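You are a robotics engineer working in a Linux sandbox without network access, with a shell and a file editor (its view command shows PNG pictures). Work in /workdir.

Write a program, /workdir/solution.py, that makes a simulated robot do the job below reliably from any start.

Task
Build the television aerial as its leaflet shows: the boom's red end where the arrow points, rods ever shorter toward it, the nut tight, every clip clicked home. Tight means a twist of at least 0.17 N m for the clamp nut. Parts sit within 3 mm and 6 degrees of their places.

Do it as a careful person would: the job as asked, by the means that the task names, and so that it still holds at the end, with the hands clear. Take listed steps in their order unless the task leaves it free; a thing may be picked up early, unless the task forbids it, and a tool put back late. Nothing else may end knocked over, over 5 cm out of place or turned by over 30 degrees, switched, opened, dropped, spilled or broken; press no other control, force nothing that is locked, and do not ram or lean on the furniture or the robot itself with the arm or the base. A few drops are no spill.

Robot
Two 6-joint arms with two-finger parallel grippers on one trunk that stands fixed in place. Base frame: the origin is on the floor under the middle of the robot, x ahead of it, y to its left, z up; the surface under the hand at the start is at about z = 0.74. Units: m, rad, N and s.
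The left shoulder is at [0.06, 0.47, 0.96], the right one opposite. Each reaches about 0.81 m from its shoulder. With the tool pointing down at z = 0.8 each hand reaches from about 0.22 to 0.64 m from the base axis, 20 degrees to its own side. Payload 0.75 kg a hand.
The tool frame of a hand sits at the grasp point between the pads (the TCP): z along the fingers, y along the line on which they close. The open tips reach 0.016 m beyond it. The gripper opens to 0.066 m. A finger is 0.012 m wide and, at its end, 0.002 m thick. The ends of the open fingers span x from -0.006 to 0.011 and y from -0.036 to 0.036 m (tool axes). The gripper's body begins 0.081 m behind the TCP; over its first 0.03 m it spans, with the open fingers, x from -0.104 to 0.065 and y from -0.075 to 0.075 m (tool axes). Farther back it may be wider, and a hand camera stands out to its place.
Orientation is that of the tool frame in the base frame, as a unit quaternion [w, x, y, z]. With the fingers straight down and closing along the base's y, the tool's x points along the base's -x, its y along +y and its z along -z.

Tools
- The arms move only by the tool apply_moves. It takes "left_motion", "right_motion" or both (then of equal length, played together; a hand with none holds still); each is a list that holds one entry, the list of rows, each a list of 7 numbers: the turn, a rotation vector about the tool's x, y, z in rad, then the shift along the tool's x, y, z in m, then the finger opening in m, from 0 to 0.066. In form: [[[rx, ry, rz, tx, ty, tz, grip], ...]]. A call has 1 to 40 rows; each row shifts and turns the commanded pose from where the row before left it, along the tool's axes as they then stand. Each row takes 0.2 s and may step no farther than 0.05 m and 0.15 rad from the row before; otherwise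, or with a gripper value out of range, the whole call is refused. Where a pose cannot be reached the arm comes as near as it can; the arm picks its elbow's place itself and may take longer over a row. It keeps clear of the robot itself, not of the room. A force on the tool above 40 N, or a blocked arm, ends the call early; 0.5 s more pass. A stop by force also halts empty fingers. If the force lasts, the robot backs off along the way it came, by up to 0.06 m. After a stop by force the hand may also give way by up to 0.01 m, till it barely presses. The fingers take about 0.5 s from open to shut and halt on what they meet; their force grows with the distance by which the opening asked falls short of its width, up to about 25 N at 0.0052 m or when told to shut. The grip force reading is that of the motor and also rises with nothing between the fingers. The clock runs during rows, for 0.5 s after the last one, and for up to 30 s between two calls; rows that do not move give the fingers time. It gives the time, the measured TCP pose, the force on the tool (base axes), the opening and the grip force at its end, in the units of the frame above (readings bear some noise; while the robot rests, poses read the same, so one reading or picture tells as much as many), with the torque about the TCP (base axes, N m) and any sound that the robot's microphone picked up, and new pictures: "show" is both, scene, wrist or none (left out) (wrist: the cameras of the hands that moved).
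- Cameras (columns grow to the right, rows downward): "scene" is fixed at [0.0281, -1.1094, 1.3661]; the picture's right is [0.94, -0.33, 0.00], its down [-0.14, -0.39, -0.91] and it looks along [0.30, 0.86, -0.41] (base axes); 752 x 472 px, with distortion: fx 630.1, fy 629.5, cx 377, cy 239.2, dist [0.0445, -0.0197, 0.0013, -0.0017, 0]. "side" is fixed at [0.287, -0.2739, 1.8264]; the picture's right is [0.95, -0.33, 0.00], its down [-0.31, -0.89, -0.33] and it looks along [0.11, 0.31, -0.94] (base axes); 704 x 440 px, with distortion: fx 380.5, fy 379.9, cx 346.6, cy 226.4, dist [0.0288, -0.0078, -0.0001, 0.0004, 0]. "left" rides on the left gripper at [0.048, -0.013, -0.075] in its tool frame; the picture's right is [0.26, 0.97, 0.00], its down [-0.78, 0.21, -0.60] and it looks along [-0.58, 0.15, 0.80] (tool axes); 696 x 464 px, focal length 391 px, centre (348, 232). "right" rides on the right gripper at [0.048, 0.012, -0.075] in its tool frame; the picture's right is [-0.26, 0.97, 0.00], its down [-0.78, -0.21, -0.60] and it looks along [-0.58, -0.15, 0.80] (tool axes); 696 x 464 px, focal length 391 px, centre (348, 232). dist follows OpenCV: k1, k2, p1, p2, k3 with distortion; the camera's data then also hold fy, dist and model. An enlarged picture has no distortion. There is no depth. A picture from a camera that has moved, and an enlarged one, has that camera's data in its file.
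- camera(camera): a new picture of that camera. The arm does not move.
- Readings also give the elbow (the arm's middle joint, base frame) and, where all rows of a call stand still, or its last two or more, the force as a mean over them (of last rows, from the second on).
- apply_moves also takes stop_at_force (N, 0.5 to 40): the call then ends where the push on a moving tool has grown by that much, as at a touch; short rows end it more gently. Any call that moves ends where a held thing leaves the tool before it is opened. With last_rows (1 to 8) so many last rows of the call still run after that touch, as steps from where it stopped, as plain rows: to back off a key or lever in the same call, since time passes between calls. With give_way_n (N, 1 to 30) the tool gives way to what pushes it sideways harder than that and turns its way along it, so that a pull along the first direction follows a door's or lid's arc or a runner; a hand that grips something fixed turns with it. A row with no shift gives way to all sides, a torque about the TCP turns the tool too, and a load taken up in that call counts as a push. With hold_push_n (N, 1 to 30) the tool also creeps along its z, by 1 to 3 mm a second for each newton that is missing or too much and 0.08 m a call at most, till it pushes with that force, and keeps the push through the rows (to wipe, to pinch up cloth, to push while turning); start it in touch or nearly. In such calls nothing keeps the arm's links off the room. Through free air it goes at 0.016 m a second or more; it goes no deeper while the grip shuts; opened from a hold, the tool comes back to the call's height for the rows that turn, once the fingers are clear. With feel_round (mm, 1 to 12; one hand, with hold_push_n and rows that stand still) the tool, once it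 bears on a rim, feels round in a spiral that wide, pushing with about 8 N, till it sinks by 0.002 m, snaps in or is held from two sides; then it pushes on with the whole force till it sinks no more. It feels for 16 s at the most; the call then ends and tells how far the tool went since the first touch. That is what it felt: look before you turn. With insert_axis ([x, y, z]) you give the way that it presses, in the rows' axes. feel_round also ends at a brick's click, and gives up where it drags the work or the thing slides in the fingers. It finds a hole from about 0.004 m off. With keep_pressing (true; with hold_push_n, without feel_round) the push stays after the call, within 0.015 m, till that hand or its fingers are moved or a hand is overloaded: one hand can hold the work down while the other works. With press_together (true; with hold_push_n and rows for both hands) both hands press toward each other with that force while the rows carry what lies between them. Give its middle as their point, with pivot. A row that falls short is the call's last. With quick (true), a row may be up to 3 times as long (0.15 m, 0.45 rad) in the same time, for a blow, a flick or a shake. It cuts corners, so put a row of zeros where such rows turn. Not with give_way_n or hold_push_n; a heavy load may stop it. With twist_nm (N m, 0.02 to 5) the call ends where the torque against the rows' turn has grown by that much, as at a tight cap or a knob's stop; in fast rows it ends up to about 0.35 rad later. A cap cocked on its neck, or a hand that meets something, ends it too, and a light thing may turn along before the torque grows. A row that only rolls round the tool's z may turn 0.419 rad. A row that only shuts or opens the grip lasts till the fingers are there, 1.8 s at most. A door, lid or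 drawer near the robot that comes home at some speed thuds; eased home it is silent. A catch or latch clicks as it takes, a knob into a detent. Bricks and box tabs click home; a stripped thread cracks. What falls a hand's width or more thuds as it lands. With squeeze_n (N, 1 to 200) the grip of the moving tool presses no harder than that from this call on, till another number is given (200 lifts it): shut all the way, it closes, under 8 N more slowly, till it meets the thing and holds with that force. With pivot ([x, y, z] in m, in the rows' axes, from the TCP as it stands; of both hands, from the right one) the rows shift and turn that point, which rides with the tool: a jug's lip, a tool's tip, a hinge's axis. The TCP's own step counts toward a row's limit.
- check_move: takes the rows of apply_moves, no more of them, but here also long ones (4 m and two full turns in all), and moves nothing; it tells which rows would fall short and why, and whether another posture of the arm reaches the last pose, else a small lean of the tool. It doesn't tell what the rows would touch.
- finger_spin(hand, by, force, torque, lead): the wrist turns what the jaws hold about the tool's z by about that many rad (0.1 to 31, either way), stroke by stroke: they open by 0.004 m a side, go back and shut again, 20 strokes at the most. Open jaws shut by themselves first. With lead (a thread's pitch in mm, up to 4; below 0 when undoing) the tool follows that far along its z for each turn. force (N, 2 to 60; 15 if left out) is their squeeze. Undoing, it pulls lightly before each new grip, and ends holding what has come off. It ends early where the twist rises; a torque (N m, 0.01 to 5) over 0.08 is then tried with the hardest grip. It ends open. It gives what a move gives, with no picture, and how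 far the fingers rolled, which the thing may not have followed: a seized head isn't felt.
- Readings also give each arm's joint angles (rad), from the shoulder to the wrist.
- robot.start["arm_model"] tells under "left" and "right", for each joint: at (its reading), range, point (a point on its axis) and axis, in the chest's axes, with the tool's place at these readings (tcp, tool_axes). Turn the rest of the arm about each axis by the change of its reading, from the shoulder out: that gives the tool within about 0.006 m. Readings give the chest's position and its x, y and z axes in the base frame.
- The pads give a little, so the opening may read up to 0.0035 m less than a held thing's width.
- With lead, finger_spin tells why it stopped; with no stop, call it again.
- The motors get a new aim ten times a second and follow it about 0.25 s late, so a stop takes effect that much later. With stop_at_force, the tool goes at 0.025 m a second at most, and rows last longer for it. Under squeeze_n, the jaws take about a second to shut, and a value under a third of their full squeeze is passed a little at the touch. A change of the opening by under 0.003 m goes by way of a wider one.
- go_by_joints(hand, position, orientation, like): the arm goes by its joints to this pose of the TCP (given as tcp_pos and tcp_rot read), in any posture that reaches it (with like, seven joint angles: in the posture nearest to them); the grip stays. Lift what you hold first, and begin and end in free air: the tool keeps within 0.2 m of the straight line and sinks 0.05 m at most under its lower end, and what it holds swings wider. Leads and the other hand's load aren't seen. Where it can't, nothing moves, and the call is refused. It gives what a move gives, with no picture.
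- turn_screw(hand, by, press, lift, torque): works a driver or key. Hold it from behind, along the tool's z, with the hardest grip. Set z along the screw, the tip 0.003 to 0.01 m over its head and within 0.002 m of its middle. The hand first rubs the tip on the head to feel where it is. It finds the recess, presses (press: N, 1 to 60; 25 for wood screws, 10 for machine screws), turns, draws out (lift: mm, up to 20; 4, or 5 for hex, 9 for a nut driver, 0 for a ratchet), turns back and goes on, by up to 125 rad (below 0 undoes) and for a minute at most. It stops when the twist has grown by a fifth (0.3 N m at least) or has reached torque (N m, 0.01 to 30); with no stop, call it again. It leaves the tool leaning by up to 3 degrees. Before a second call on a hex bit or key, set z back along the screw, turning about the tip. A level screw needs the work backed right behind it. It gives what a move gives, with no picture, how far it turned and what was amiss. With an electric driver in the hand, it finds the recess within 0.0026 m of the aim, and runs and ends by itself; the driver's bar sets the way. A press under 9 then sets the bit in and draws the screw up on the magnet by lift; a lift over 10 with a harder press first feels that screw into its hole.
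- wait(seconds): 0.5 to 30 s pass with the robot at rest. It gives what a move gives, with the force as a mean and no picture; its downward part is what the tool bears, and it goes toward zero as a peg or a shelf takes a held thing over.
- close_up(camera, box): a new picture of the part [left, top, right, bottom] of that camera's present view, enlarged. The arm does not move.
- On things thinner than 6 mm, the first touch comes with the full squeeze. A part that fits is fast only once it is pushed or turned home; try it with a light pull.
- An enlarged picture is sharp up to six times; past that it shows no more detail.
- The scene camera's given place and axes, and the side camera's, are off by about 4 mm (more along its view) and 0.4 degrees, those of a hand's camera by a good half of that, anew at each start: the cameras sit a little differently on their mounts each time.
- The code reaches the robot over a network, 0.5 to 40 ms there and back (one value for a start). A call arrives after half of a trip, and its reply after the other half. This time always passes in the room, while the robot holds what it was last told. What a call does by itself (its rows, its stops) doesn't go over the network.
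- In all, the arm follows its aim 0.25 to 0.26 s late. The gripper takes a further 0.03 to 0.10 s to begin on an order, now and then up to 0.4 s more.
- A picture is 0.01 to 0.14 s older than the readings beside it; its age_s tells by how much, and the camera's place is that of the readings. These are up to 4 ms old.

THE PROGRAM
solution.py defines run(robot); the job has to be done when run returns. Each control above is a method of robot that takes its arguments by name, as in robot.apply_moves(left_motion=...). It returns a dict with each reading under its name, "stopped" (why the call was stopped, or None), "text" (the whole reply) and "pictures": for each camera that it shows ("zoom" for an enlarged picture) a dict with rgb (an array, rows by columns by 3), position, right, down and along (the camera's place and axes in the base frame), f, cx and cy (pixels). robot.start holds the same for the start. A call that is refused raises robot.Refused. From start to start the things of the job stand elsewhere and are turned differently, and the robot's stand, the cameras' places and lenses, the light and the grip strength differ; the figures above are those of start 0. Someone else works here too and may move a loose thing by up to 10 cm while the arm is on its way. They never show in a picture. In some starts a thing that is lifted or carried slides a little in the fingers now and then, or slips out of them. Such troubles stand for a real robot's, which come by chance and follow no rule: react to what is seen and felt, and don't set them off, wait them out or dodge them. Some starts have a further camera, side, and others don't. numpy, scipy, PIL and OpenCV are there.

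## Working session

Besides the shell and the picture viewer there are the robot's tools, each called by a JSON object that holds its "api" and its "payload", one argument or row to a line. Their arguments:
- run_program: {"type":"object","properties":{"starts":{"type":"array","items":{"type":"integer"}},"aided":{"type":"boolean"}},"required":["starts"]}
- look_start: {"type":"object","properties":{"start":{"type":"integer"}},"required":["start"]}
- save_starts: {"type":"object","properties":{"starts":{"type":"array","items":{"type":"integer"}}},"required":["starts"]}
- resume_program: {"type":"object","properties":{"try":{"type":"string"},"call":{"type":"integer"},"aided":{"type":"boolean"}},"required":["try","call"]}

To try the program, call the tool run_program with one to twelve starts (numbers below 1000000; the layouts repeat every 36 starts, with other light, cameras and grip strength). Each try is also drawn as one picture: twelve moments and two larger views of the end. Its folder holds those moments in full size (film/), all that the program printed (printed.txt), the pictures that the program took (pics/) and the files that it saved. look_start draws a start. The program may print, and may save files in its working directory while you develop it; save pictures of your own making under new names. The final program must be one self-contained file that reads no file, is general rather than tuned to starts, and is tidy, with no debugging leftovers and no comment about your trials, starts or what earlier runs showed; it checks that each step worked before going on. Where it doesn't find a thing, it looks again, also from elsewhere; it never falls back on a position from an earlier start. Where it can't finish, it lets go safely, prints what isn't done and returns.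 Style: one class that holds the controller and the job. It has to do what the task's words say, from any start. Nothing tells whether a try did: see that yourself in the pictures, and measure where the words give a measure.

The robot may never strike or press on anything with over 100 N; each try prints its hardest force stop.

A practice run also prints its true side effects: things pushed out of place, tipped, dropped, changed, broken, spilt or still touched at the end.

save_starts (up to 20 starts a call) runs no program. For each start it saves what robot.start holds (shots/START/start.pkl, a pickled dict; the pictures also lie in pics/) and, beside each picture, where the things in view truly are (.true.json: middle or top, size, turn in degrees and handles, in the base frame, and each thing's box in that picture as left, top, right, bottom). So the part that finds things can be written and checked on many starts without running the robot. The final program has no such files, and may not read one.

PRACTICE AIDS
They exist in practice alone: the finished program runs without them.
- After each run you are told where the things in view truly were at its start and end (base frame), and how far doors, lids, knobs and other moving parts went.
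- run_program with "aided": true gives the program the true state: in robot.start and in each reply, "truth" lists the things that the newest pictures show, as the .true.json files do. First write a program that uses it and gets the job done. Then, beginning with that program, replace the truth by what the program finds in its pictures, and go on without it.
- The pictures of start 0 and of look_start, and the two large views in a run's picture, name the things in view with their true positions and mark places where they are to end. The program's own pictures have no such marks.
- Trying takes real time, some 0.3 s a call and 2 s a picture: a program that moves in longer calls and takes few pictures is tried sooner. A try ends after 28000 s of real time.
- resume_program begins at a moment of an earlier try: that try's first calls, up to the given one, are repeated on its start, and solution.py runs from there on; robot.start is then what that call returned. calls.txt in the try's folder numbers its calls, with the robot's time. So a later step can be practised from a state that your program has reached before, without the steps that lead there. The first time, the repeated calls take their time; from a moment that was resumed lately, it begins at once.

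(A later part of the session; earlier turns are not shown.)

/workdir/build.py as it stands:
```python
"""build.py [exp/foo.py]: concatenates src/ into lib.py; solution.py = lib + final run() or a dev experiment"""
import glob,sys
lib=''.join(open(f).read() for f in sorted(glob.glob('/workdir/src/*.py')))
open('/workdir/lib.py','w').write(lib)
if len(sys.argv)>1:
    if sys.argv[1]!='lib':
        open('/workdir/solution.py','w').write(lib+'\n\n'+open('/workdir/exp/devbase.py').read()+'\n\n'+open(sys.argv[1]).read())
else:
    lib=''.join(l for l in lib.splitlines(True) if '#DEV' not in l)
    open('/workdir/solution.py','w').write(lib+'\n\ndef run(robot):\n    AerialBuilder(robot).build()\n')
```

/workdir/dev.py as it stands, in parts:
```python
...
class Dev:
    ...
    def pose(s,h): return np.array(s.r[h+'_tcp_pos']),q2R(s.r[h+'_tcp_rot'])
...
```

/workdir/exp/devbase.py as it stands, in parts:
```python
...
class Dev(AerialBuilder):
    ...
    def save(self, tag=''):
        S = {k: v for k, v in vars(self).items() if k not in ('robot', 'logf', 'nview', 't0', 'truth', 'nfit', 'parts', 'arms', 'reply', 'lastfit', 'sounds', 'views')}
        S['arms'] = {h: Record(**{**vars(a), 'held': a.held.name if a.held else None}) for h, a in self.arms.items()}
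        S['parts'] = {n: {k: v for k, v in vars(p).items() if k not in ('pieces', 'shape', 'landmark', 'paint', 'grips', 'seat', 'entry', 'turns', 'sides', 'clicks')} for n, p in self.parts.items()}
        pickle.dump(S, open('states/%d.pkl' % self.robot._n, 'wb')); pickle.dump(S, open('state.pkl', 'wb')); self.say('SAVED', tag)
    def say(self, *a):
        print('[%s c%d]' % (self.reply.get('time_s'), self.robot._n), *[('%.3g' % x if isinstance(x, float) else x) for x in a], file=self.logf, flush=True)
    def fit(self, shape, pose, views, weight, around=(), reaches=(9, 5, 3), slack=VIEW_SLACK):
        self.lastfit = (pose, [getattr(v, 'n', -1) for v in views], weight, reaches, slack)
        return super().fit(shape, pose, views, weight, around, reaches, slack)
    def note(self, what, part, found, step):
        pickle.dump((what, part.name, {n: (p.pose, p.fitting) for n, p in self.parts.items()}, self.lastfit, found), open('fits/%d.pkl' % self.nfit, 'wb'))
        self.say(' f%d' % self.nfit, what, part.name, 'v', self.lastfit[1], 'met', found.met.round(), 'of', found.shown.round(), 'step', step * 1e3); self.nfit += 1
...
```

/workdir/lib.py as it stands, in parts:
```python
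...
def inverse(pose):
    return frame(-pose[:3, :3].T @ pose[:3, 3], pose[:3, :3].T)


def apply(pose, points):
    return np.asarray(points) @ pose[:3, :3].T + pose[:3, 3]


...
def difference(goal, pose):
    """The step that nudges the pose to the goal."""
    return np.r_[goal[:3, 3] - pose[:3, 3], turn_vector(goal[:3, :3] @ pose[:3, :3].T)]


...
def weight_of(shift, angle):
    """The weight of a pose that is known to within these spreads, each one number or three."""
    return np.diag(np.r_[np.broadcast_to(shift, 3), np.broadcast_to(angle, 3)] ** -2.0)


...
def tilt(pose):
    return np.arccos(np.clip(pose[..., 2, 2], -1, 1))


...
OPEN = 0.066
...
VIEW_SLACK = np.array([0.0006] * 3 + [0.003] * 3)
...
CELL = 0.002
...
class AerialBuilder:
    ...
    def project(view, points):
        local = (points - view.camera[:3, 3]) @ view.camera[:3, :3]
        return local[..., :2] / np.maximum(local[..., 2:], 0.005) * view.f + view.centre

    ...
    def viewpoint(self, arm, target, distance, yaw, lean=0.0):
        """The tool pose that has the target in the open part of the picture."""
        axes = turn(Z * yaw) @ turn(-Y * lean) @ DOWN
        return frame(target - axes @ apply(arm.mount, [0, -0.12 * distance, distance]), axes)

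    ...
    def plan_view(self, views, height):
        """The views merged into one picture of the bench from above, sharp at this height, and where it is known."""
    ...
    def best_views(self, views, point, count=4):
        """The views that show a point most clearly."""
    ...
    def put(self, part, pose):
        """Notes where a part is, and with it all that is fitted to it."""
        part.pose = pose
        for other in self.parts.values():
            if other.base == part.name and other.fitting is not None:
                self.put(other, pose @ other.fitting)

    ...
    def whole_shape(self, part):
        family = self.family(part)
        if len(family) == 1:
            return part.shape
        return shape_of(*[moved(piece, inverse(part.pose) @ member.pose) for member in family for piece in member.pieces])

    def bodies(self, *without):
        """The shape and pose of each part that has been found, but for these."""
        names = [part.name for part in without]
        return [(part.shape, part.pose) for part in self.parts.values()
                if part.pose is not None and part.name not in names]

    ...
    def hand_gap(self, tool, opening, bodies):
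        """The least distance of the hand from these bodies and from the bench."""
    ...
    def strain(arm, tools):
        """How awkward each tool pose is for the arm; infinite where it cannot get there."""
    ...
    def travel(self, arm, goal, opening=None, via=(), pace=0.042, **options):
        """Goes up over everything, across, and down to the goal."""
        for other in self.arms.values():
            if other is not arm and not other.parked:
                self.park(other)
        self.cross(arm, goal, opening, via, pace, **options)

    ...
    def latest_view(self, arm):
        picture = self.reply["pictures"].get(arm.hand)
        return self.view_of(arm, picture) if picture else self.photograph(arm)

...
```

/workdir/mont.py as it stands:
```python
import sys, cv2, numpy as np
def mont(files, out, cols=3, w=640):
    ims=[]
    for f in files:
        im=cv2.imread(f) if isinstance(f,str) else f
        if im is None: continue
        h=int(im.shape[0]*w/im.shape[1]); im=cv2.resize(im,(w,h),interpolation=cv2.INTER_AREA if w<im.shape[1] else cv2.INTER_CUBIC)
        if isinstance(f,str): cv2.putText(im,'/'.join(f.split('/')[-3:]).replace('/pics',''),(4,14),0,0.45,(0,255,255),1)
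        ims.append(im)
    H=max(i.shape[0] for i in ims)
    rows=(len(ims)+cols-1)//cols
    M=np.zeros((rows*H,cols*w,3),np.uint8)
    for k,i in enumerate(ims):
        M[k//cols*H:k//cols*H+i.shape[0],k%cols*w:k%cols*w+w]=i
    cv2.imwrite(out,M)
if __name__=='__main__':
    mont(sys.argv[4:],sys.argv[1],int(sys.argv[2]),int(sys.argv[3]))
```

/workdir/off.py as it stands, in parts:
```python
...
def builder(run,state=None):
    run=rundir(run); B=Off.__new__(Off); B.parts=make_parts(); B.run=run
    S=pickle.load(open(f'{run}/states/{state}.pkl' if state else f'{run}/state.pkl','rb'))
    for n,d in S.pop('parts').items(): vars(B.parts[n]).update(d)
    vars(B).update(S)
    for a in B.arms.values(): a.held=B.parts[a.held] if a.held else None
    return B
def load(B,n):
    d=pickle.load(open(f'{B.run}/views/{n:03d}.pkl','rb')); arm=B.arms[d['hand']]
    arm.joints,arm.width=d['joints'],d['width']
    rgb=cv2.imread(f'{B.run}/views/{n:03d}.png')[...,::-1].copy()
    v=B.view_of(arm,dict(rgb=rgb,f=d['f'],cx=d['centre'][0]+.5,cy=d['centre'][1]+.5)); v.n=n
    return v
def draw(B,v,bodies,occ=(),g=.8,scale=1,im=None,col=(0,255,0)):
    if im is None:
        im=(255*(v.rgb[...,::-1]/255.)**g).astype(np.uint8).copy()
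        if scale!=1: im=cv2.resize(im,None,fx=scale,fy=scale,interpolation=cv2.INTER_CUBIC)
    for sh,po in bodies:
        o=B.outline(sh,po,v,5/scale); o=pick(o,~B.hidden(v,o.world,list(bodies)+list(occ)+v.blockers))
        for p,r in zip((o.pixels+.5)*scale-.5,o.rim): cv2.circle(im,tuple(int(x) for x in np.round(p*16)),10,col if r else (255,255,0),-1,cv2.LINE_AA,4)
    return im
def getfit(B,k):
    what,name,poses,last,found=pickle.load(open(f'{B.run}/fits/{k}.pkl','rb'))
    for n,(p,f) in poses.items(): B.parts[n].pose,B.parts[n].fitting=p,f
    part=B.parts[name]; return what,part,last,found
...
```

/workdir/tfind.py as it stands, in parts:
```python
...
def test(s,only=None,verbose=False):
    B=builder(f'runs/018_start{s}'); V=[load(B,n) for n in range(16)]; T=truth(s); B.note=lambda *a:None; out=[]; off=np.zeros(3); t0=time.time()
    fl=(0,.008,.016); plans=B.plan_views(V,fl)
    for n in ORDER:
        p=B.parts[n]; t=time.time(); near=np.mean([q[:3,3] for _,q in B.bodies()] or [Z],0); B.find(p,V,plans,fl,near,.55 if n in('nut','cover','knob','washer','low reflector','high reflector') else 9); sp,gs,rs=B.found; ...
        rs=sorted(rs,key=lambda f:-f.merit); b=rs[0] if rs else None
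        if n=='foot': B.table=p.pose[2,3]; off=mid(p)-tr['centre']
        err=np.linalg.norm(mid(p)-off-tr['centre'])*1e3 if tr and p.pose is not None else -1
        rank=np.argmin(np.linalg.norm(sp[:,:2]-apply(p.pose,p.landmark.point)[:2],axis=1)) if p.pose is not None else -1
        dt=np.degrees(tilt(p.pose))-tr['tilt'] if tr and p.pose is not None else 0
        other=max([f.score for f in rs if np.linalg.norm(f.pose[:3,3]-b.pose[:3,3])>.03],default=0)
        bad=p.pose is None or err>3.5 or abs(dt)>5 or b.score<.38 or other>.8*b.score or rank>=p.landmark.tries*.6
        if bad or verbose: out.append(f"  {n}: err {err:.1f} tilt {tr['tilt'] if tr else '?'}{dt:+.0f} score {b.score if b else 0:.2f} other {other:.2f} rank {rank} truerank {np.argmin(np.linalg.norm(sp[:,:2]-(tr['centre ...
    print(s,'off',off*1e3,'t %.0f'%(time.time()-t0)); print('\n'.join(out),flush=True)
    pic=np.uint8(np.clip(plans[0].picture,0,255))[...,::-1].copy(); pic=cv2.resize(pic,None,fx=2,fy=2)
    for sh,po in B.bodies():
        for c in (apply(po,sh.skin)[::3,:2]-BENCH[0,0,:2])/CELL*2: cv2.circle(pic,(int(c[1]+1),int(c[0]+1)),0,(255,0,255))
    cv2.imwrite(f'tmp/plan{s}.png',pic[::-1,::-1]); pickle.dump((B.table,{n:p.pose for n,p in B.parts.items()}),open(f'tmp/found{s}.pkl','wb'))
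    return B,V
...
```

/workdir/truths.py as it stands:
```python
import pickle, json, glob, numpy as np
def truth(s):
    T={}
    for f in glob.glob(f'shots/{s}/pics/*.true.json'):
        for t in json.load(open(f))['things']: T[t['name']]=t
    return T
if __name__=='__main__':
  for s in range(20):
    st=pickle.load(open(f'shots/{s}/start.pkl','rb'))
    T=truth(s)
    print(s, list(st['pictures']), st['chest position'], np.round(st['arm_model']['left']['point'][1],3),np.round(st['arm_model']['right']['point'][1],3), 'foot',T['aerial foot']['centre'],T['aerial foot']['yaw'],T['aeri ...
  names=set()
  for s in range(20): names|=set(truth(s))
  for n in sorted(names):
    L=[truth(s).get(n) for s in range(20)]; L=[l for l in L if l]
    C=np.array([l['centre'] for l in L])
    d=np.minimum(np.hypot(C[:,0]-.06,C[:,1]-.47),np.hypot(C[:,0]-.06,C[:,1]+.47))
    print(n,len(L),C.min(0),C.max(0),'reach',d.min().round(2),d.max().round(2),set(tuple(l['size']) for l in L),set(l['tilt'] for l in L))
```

View /workdir/tmp/m.png

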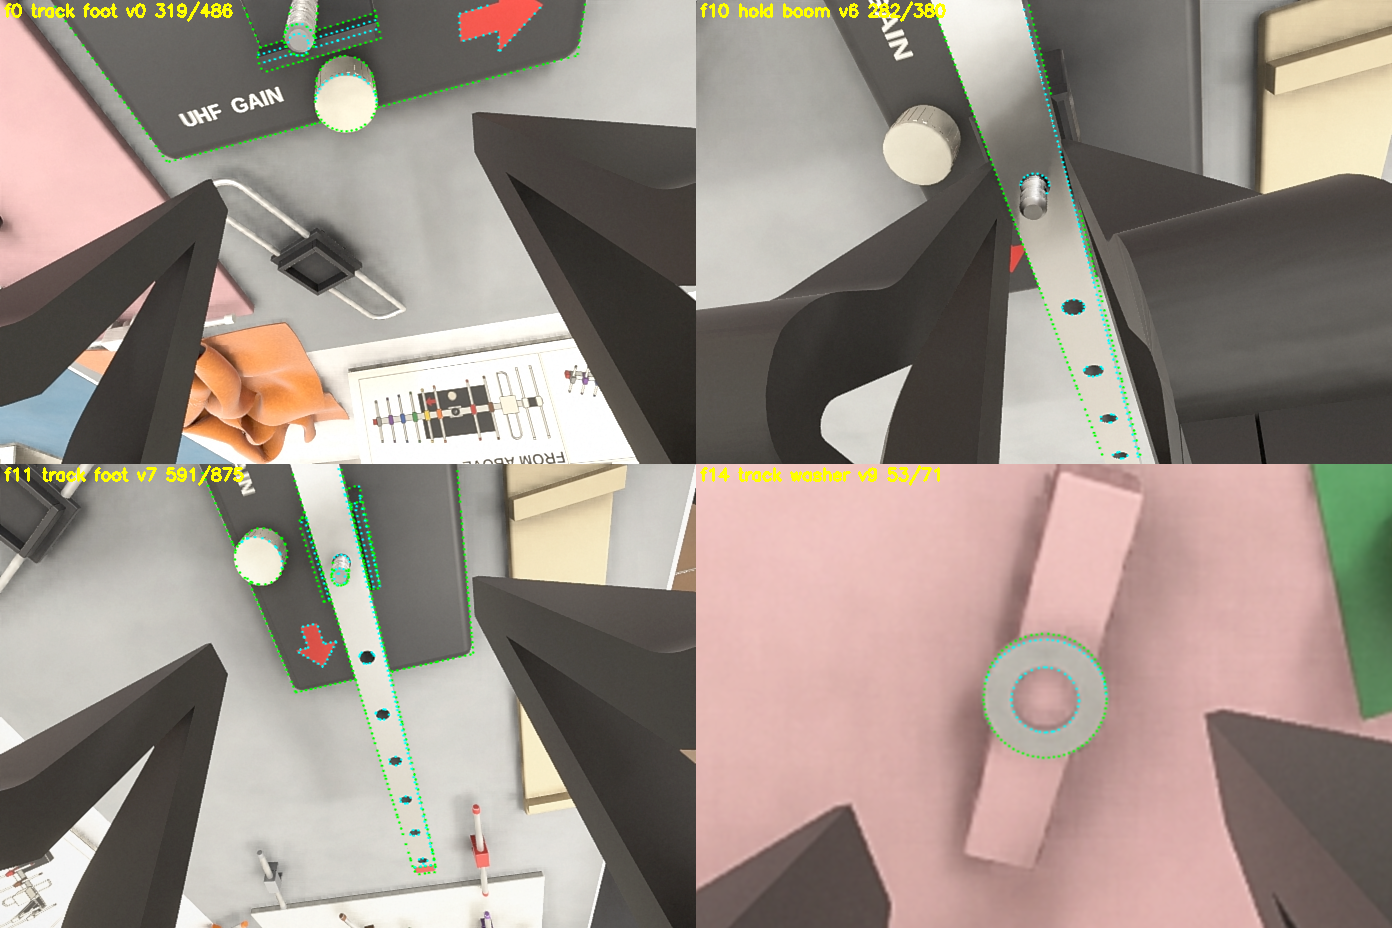

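```bash
cd /workdir && cat >> exp/devbase.py <<'E'
def orbit(B, a, target, dist=.17, ways=((0, .45), (0, -.5), (1.4, .4), (1.4, -.4), (-1.4, .4), (-1.4, -.4)), zoom=0):
    V = []; base = np.arctan2(*(target - a.shoulder)[1::-1])
    for yaw, lean in ways:
        g = B.viewpoint(a, target, dist, base + yaw, lean - .6)
        if not np.isfinite(B.strain(a, g[None])[0]) or B.hand_gap(g, OPEN, B.bodies()) < .01: continue
        B.travel(a, g, OPEN, show='wrist'); V.append(B.latest_view(a))
    return V
def remeasure(B, V, names, anchor='foot'):
    P = B.parts; f = B.fit(P[anchor].shape, P[anchor].pose, V, weight_of(.003, .02), B.bodies(P[anchor])); B.note('anchor', P[anchor], f, np.zeros(1)); B.put(P[anchor], f.pose)
    for v, seen in zip(V, f.seen): v.camera = f.pose @ inverse(seen) @ v.camera
    for n in names:
        k = P[n]; g = B.fit(k.shape, k.pose, V, weight_of(.003, .05), B.bodies(k), (14, 9, 5, 3, 3), VIEW_SLACK / 5); B.note('re', k, g, difference(inverse(k.pose) @ g.pose, np.eye(4)))
E
cat > exp/e8.py <<'E'
def run(robot):
    B=Dev(robot,'/workdir/runs/021_start0/states/21.pkl'); P=B.parts; a=B.arms['right']
    try:
        V=orbit(B,a,apply(P['foot'].pose,[0,-.02,.05]),.2,((0,.75),(0,.2),(1.4,.75),(1.4,.3),(-1.4,.75),(-1.4,.3),(3,.6),(2.4,.9))); remeasure(B,V,['knob','boom'])
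        B.travel(a,B.viewpoint(a,P['washer'].pose[:3,3],.15,1.3,0),show='wrist'); B.latest_view(a)
        B.travel(a,B.viewpoint(a,P['washer'].pose[:3,3],.15,0,0),show='wrist'); B.latest_view(a); B.save()
    except Exception: B.say(traceback.format_exc()); B.save()
E
python3 build.py exp/e8.py
```

```text
(no output)
```

{"api": "resume_program", "payload": {
  "try": "021_start0",
  "call": 67
}}

```text
start 0: the program ran to its end; ended at 159 s after 6 calls; force stops 0; side effects: none; picture: runs/022_start0/film.png
truly, at the start (base frame, m): aerial foot middle [0.565, 0.042, 0.784], turned 86.0 degrees; aerial boom middle [0.315, 0.055, 0.763], turned -88.0 degrees; washer middle [0.335, -0.278, 0.757], turned -90.0 degrees; balun board middle [0.313, -0.242, 0.756], turned -56.0 degrees; clamp nut middle [0.491, -0.288, 0.756], turned 9.0 degrees; gain knob middle [0.298, -0.356, 0.756], turned 52.0 degrees; brown director middle [0.512, 0.383, 0.758], turned 14.0 degrees; red director middle [0.377, 0.239, 0.75], turned 0.0 degrees; orange director middle [0.712, 0.349, 0.75], turned 117.0 degrees; yellow director middle [0.336, 0.475, 0.758], turned 174.0 degrees; green director middle [0.454, 0.423, 0.758], turned 10.0 degrees; blue director middle [0.676, 0.458, 0.75], turned 78.0 degrees; purple director middle [0.378, 0.398, 0.758], turned 0.0 degrees; grey director middle [0.585, 0.237, 0.75], turned -8.0 degrees; folded dipole middle [0.581, -0.12, 0.75], turned 85.0 degrees; dipole cover middle [0.368, -0.367, 0.758], turned -60.0 degrees
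truly, at the end (base frame, m): aerial foot middle [0.426, -0.075, 0.784], turned 90.0 degrees; aerial boom middle [0.426, -0.073, 0.807], turned 90.0 degrees; washer middle [0.335, -0.278, 0.757], turned -90.0 degrees; balun board middle [0.313, -0.242, 0.756], turned -56.0 degrees; clamp nut middle [0.491, -0.288, 0.756], turned 9.0 degrees; gain knob middle [0.466, -0.075, 0.773], turned 161.0 degrees; brown director middle [0.512, 0.383, 0.758], turned 14.0 degrees; red director middle [0.377, 0.239, 0.75], turned 0.0 degrees; orange director middle [0.712, 0.349, 0.75], turned 117.0 degrees; yellow director middle [0.336, 0.475, 0.758], turned 174.0 degrees; green director middle [0.454, 0.423, 0.758], turned 10.0 degrees; blue director middle [0.676, 0.458, 0.75], turned 78.0 degrees; purple director middle [0.378, 0.398, 0.758], turned 0.0 degrees; grey director middle [0.585, 0.237, 0.75], turned -8.0 degrees; folded dipole middle [0.578, -0.124, 0.75], turned 114.0 degrees; dipole cover middle [0.368, -0.367, 0.758], turned -60.0 degrees
```

```bash
cd /workdir && grep -v settle runs/022_start0/log.txt | cut -c1-300 | tail -50; python3 - <<'E'
from mont import mont; import glob
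mont(sorted(glob.glob('runs/022_start0/views/*.png')),'tmp/m.png',3,600)
E
```

```text
[151.1 c5]  f0 anchor foot v [0, 1, 2, 3] met [209. 255. 340. 248.] of [354. 436. 457. 400.] step [0.]
[151.1 c5]  f1 re knob v [0, 1, 2, 3] met [28. 52. 48. 40.] of [36. 58. 53. 45.] step [-0.   0.   0.8 -2.3 -1.  -7.9]
[151.1 c5]  f2 re boom v [0, 1, 2, 3] met [303. 334. 309. 261.] of [396. 405. 429. 313.] step [-0.9  0.5  0.7 10.8  1.9 -0.3]
[159.2 c7] SAVED 
```

View /workdir/tmp/m.png

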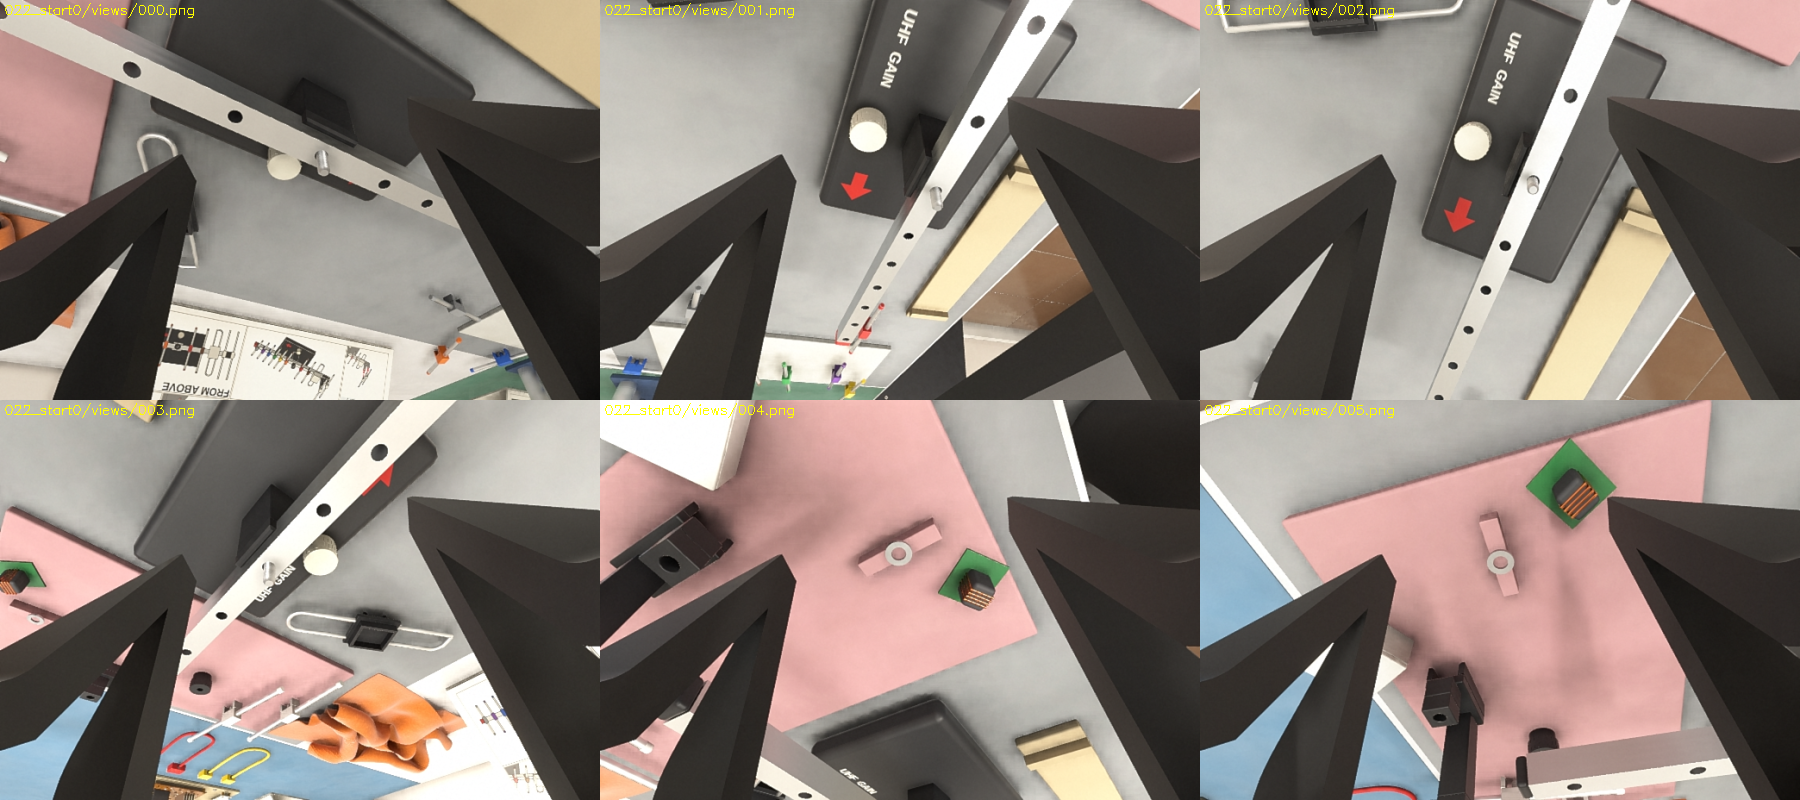

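```bash
cd /workdir && export OMP_NUM_THREADS=1 && python3 build.py lib && python3 - <<'E'
from off import *
from truths import truth
print(truth(0)['aerial foot']); print(truth(0)['gain knob']);print(truth(0)['washer']); print(truth(0)['clamp nut'])
for s in (1,3,5,6,7,8,10,11):
    t,P=pickle.load(open(f'tmp/found{s}.pkl','rb'))
    print(s,[f'{n[:4]} {(p[2,3]-t)*1e3:.1f}' for n,p in P.items() if p is not None and tilt(p)<.03 and n!='washer'])
B=builder('022'); V=[load(B,n) for n in range(4)]; P=B.parts
ims=[]
for k in (0,1,3):
    what,part,last,found=getfit(B,0); v=V[k]; P['foot'].pose=found.seen[k]; B.put(P['foot'],found.seen[k])
    im=draw(B,v,[(B.whole_shape(P['foot']),found.seen[k])],scale=3,g=.5); c=B.project(v,apply(found.seen[k],[0,-.015,.05]))*3
    ims.append(cv2.getRectSubPix(im,(640,640),(float(c[0]),float(c[1]))))
mont(ims,'tmp/m.png',3,640)
E
```

```text
{'name': 'aerial foot', 'centre': [0.565, 0.042, 0.784], 'size': [0.18, 0.114, 0.088], 'yaw': 86.0, 'tilt': 0, 'foot_top_z': [0.74, 0.828], 'box': [73, 109, 256, 238]}
{'name': 'gain knob', 'centre': [0.298, -0.356, 0.756], 'size': [0.022, 0.022, 0.016], 'yaw': 52.0, 'tilt': 0, 'foot_top_z': [0.748, 0.764]}
{'name': 'washer', 'centre': [0.335, -0.278, 0.757], 'size': [0.012, 0.012, 0.002], 'yaw': -90.0, 'tilt': 0, 'foot_top_z': [0.756, 0.758]}
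{'name': 'clamp nut', 'centre': [0.491, -0.288, 0.756], 'size': [0.022, 0.022, 0.016], 'yaw': 9.0, 'tilt': 0, 'foot_top_z': [0.748, 0.764]}
1 ['foot 0.0', 'boom 14.4', 'nut -2.0', 'red  -3.9', 'brow -4.4', 'oran -3.4', 'yell -3.4', 'gree 4.4', 'purp 4.9', 'grey -2.7', 'dipo 6.7', 'cove -0.9', 'brac -3.9', 'low  5.7', 'high 5.6']
3 ['foot 0.0', 'knob 6.0', 'boom 0.7', 'nut -1.2', 'red  -3.4', 'brow 3.3', 'oran -3.3', 'gree 3.7', 'blue -3.1', 'purp 3.8', 'grey -3.2', 'dipo 7.9', 'balu -1.8', 'brac -2.2', 'low  6.6', 'high 6.7']
5 ['foot 0.0', 'knob -3.1', 'red  6.4', 'brow 6.9', 'oran -0.9', 'gree 6.6', 'blue -1.5', 'purp -1.4', 'dipo -3.1', 'balu 4.4', 'cove -2.8', 'brac 5.2', 'low  4.1', 'high 4.1']
6 ['foot 0.0', 'knob 2.7', 'boom 13.9', 'nut 7.0', 'oran -1.6', 'gree -2.2', 'blue 5.6', 'dipo -1.0', 'cove -3.2', 'brac -3.0', 'low  5.5', 'high 5.4']
7 ['foot 0.0', 'knob -3.3', 'nut -3.8', 'red  5.8', 'brow -3.1', 'oran -2.8', 'gree -3.6', 'blue 5.5', 'purp 6.7', 'dipo 4.7', 'balu -3.2', 'brac -3.1', 'low  3.7', 'high 3.8']
8 ['foot 0.0', 'red  8.9', 'brow 6.5', 'oran 0.3', 'gree 0.7', 'blue -0.3', 'purp 0.8', 'grey 2.8', 'dipo -2.1', 'brac -3.5', 'low  1.4', 'high 1.1']
10 ['foot 0.0', 'knob -3.3', 'boom 5.8', 'nut -3.1', 'red  3.6', 'brow -4.1', 'oran -2.5', 'yell 1.2', 'gree 2.4', 'purp 1.5', 'dipo 7.0', 'balu -2.8', 'brac 4.3', 'low  5.8', 'high 5.4']
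11 ['foot 0.0', 'knob -1.6', 'nut -0.7', 'red  -1.4', 'brow 6.3', 'oran -2.9', 'yell 8.3', 'blue 7.6', 'purp 9.9', 'grey 0.8', 'dipo 6.0', 'balu 6.6', 'cove 7.0', 'brac -2.0', 'low  4.5', 'high 4.6']
```

View /workdir/tmp/m.png

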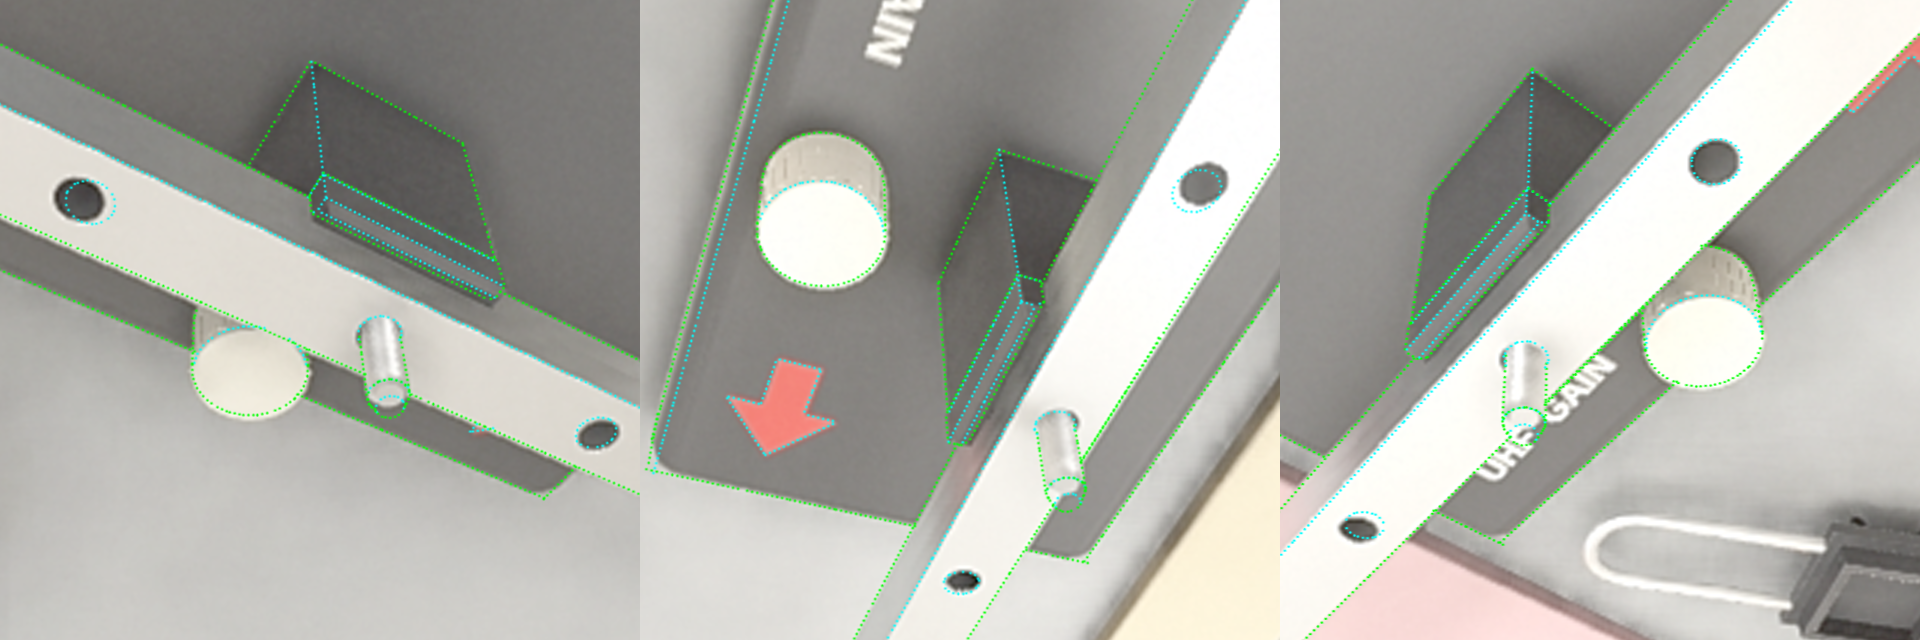

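```bash
cd /workdir && export OMP_NUM_THREADS=1 && python3 - <<'E'
from truths import truth
for s in range(20):
    T=truth(s); w=T.get('washer'); print(s,w and (w['centre'],w['yaw'],w['tilt']),end=' | ')
E
python3 - <<'E'
from mont import mont
import cv2
ims=[cv2.imread(f'tmp/plan{s}.png') for s in (1,3,5,6,7,8)]
mont([im[:, :] for im in ims],'tmp/m.png',2,960)
E
```

```text
0 ([0.335, -0.278, 0.757], -90.0, 0) | 1 ([0.285, -0.278, 0.757], -90.0, 0) | 2 ([0.335, -0.328, 0.757], -90.0, 0) | 3 None | 4 ([0.335, -0.428, 0.757], -90.0, 0) | 5 ([0.335, -0.328, 0.757], -90.0, 0) | 6 None | 7 ([0.335, -0.228, 0.757], -90.0, 0) | 8 ([0.335, -0.478, 0.757], -90.0, 0) | 9 ([0.335, -0.328, 0.757], -90.0, 0) | 10 ([0.335, -0.428, 0.757], -90.0, 0) | 11 ([0.335, -0.328, 0.757], -90.0, 0) | 12 ([0.336, -0.321, 0.757], -90.0, 0) | 13 ([0.335, -0.378, 0.757], -90.0, 0) | 14 ([0.335, -0.228, 0.757], -90.0, 0) | 15 ([0.341, -0.335, 0.757], -89.0, 0) | 16 ([0.335, -0.378, 0.757], -90.0, 0) | 17 ([0.332, -0.334, 0.757], -94.0, 0) | 18 ([0.333, -0.437, 0.757], -90.0, 0) | 19 ([0.343, -0.336, 0.757], -91.0, 0) | 
```

View /workdir/tmp/m.png

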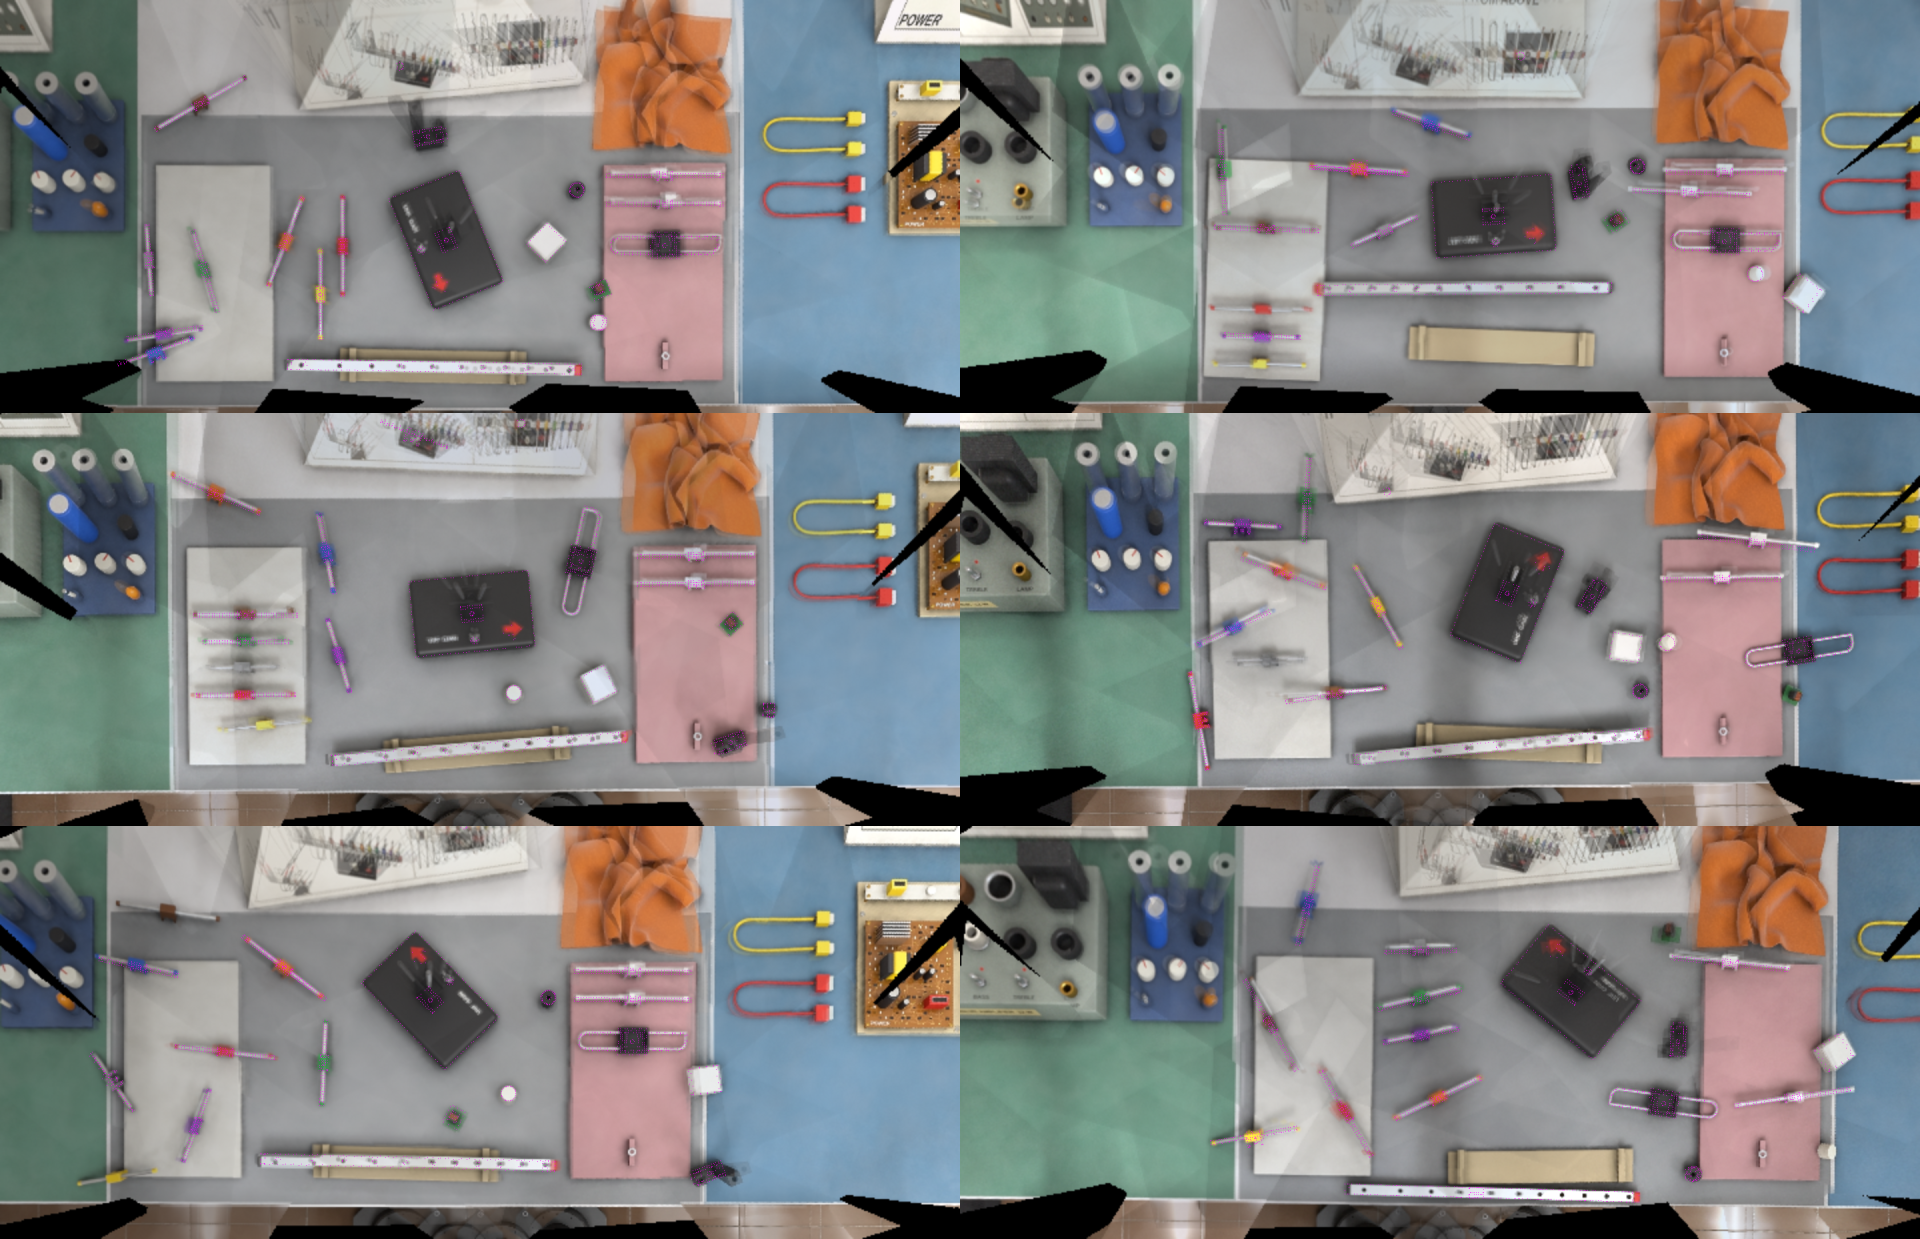

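```bash
cd /workdir && export OMP_NUM_THREADS=1 && python3 - <<'E'
from off import *
B=builder('runs/018_start3'); V=[load(B,n) for n in range(16)]; B.table=pickle.load(open('tmp/found3.pkl','rb'))[0]-.003
pl=B.plan_view(V,B.table+.008); p=pl.picture
for name,(x,y) in dict(pink=(.42,-.45),pink2=(.3,-.38),cream=(.43,.27),cradle=(.31,-.1),grey=(.36,.1),cream2=(.53,.2)).items(): print(name,p[int((x-.2)/CELL),int((y+.72)/CELL)])
ims=[]
for t in ([.31,.03,.75],[.31,-.22,.75]):
  for v in B.best_views(V,np.array(t),3):
    c=B.project(v,np.array(t)); im=cv2.getRectSubPix(v.rgb[...,::-1].copy(),(200,150),tuple(map(float,c))); ims.append(cv2.resize(im,None,fx=3,fy=3,interpolation=cv2.INTER_CUBIC))
mont(ims,'tmp/m.png',3,600)
for s in (1,5,6,7,8,10,11,12):
    B=builder(f'runs/018_start{s}'); V=[load(B,n) for n in range(16)]; p=B.plan_view(V,.748).picture[10:200].reshape(-1,3); l=np.log(p+8); h=l-l.mean(1,keepdims=True)
    print(s,'pink',np.median(p[(h[:,0]>.08)&(h[:,0]<.25)&(abs(h[:,1]-h[:,2])<.05)],0),'tan',np.median(p[(h[:,2]<-.1)&(h[:,2]>-.3)&(abs(h[:,1]-h[:,0])<.15)],0))
E
```

```text
pink [178.64 137.83 139.36]
pink2 [204.75 163.07 165.33]
cream [185.67 187.57 185.98]
cradle [198.19 184.68 150.76]
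grey [138.02 139.11 141.3 ]
cream2 [178.07 178.45 175.27]
1 pink [192.4  150.5  152.27] tan [151.64 138.77 112.77]
5 pink [190.25 150.02 151.86] tan [145.82 129.33 109.34]
6 pink [195.93 151.2  153.94] tan [130.54 116.84  93.18]
7 pink [193.6  150.09 152.1 ] tan [153.4  136.79 114.87]
8 pink [191.8  147.86 150.41] tan [186.   169.64 138.14]
10 pink [190.19 148.02 149.91] tan [160.31 144.44 118.67]
11 pink [196.26 152.31 154.72] tan [175.03 158.56 129.16]
12 pink [188.38 146.08 147.6 ] tan [178.21 161.01 131.07]
```

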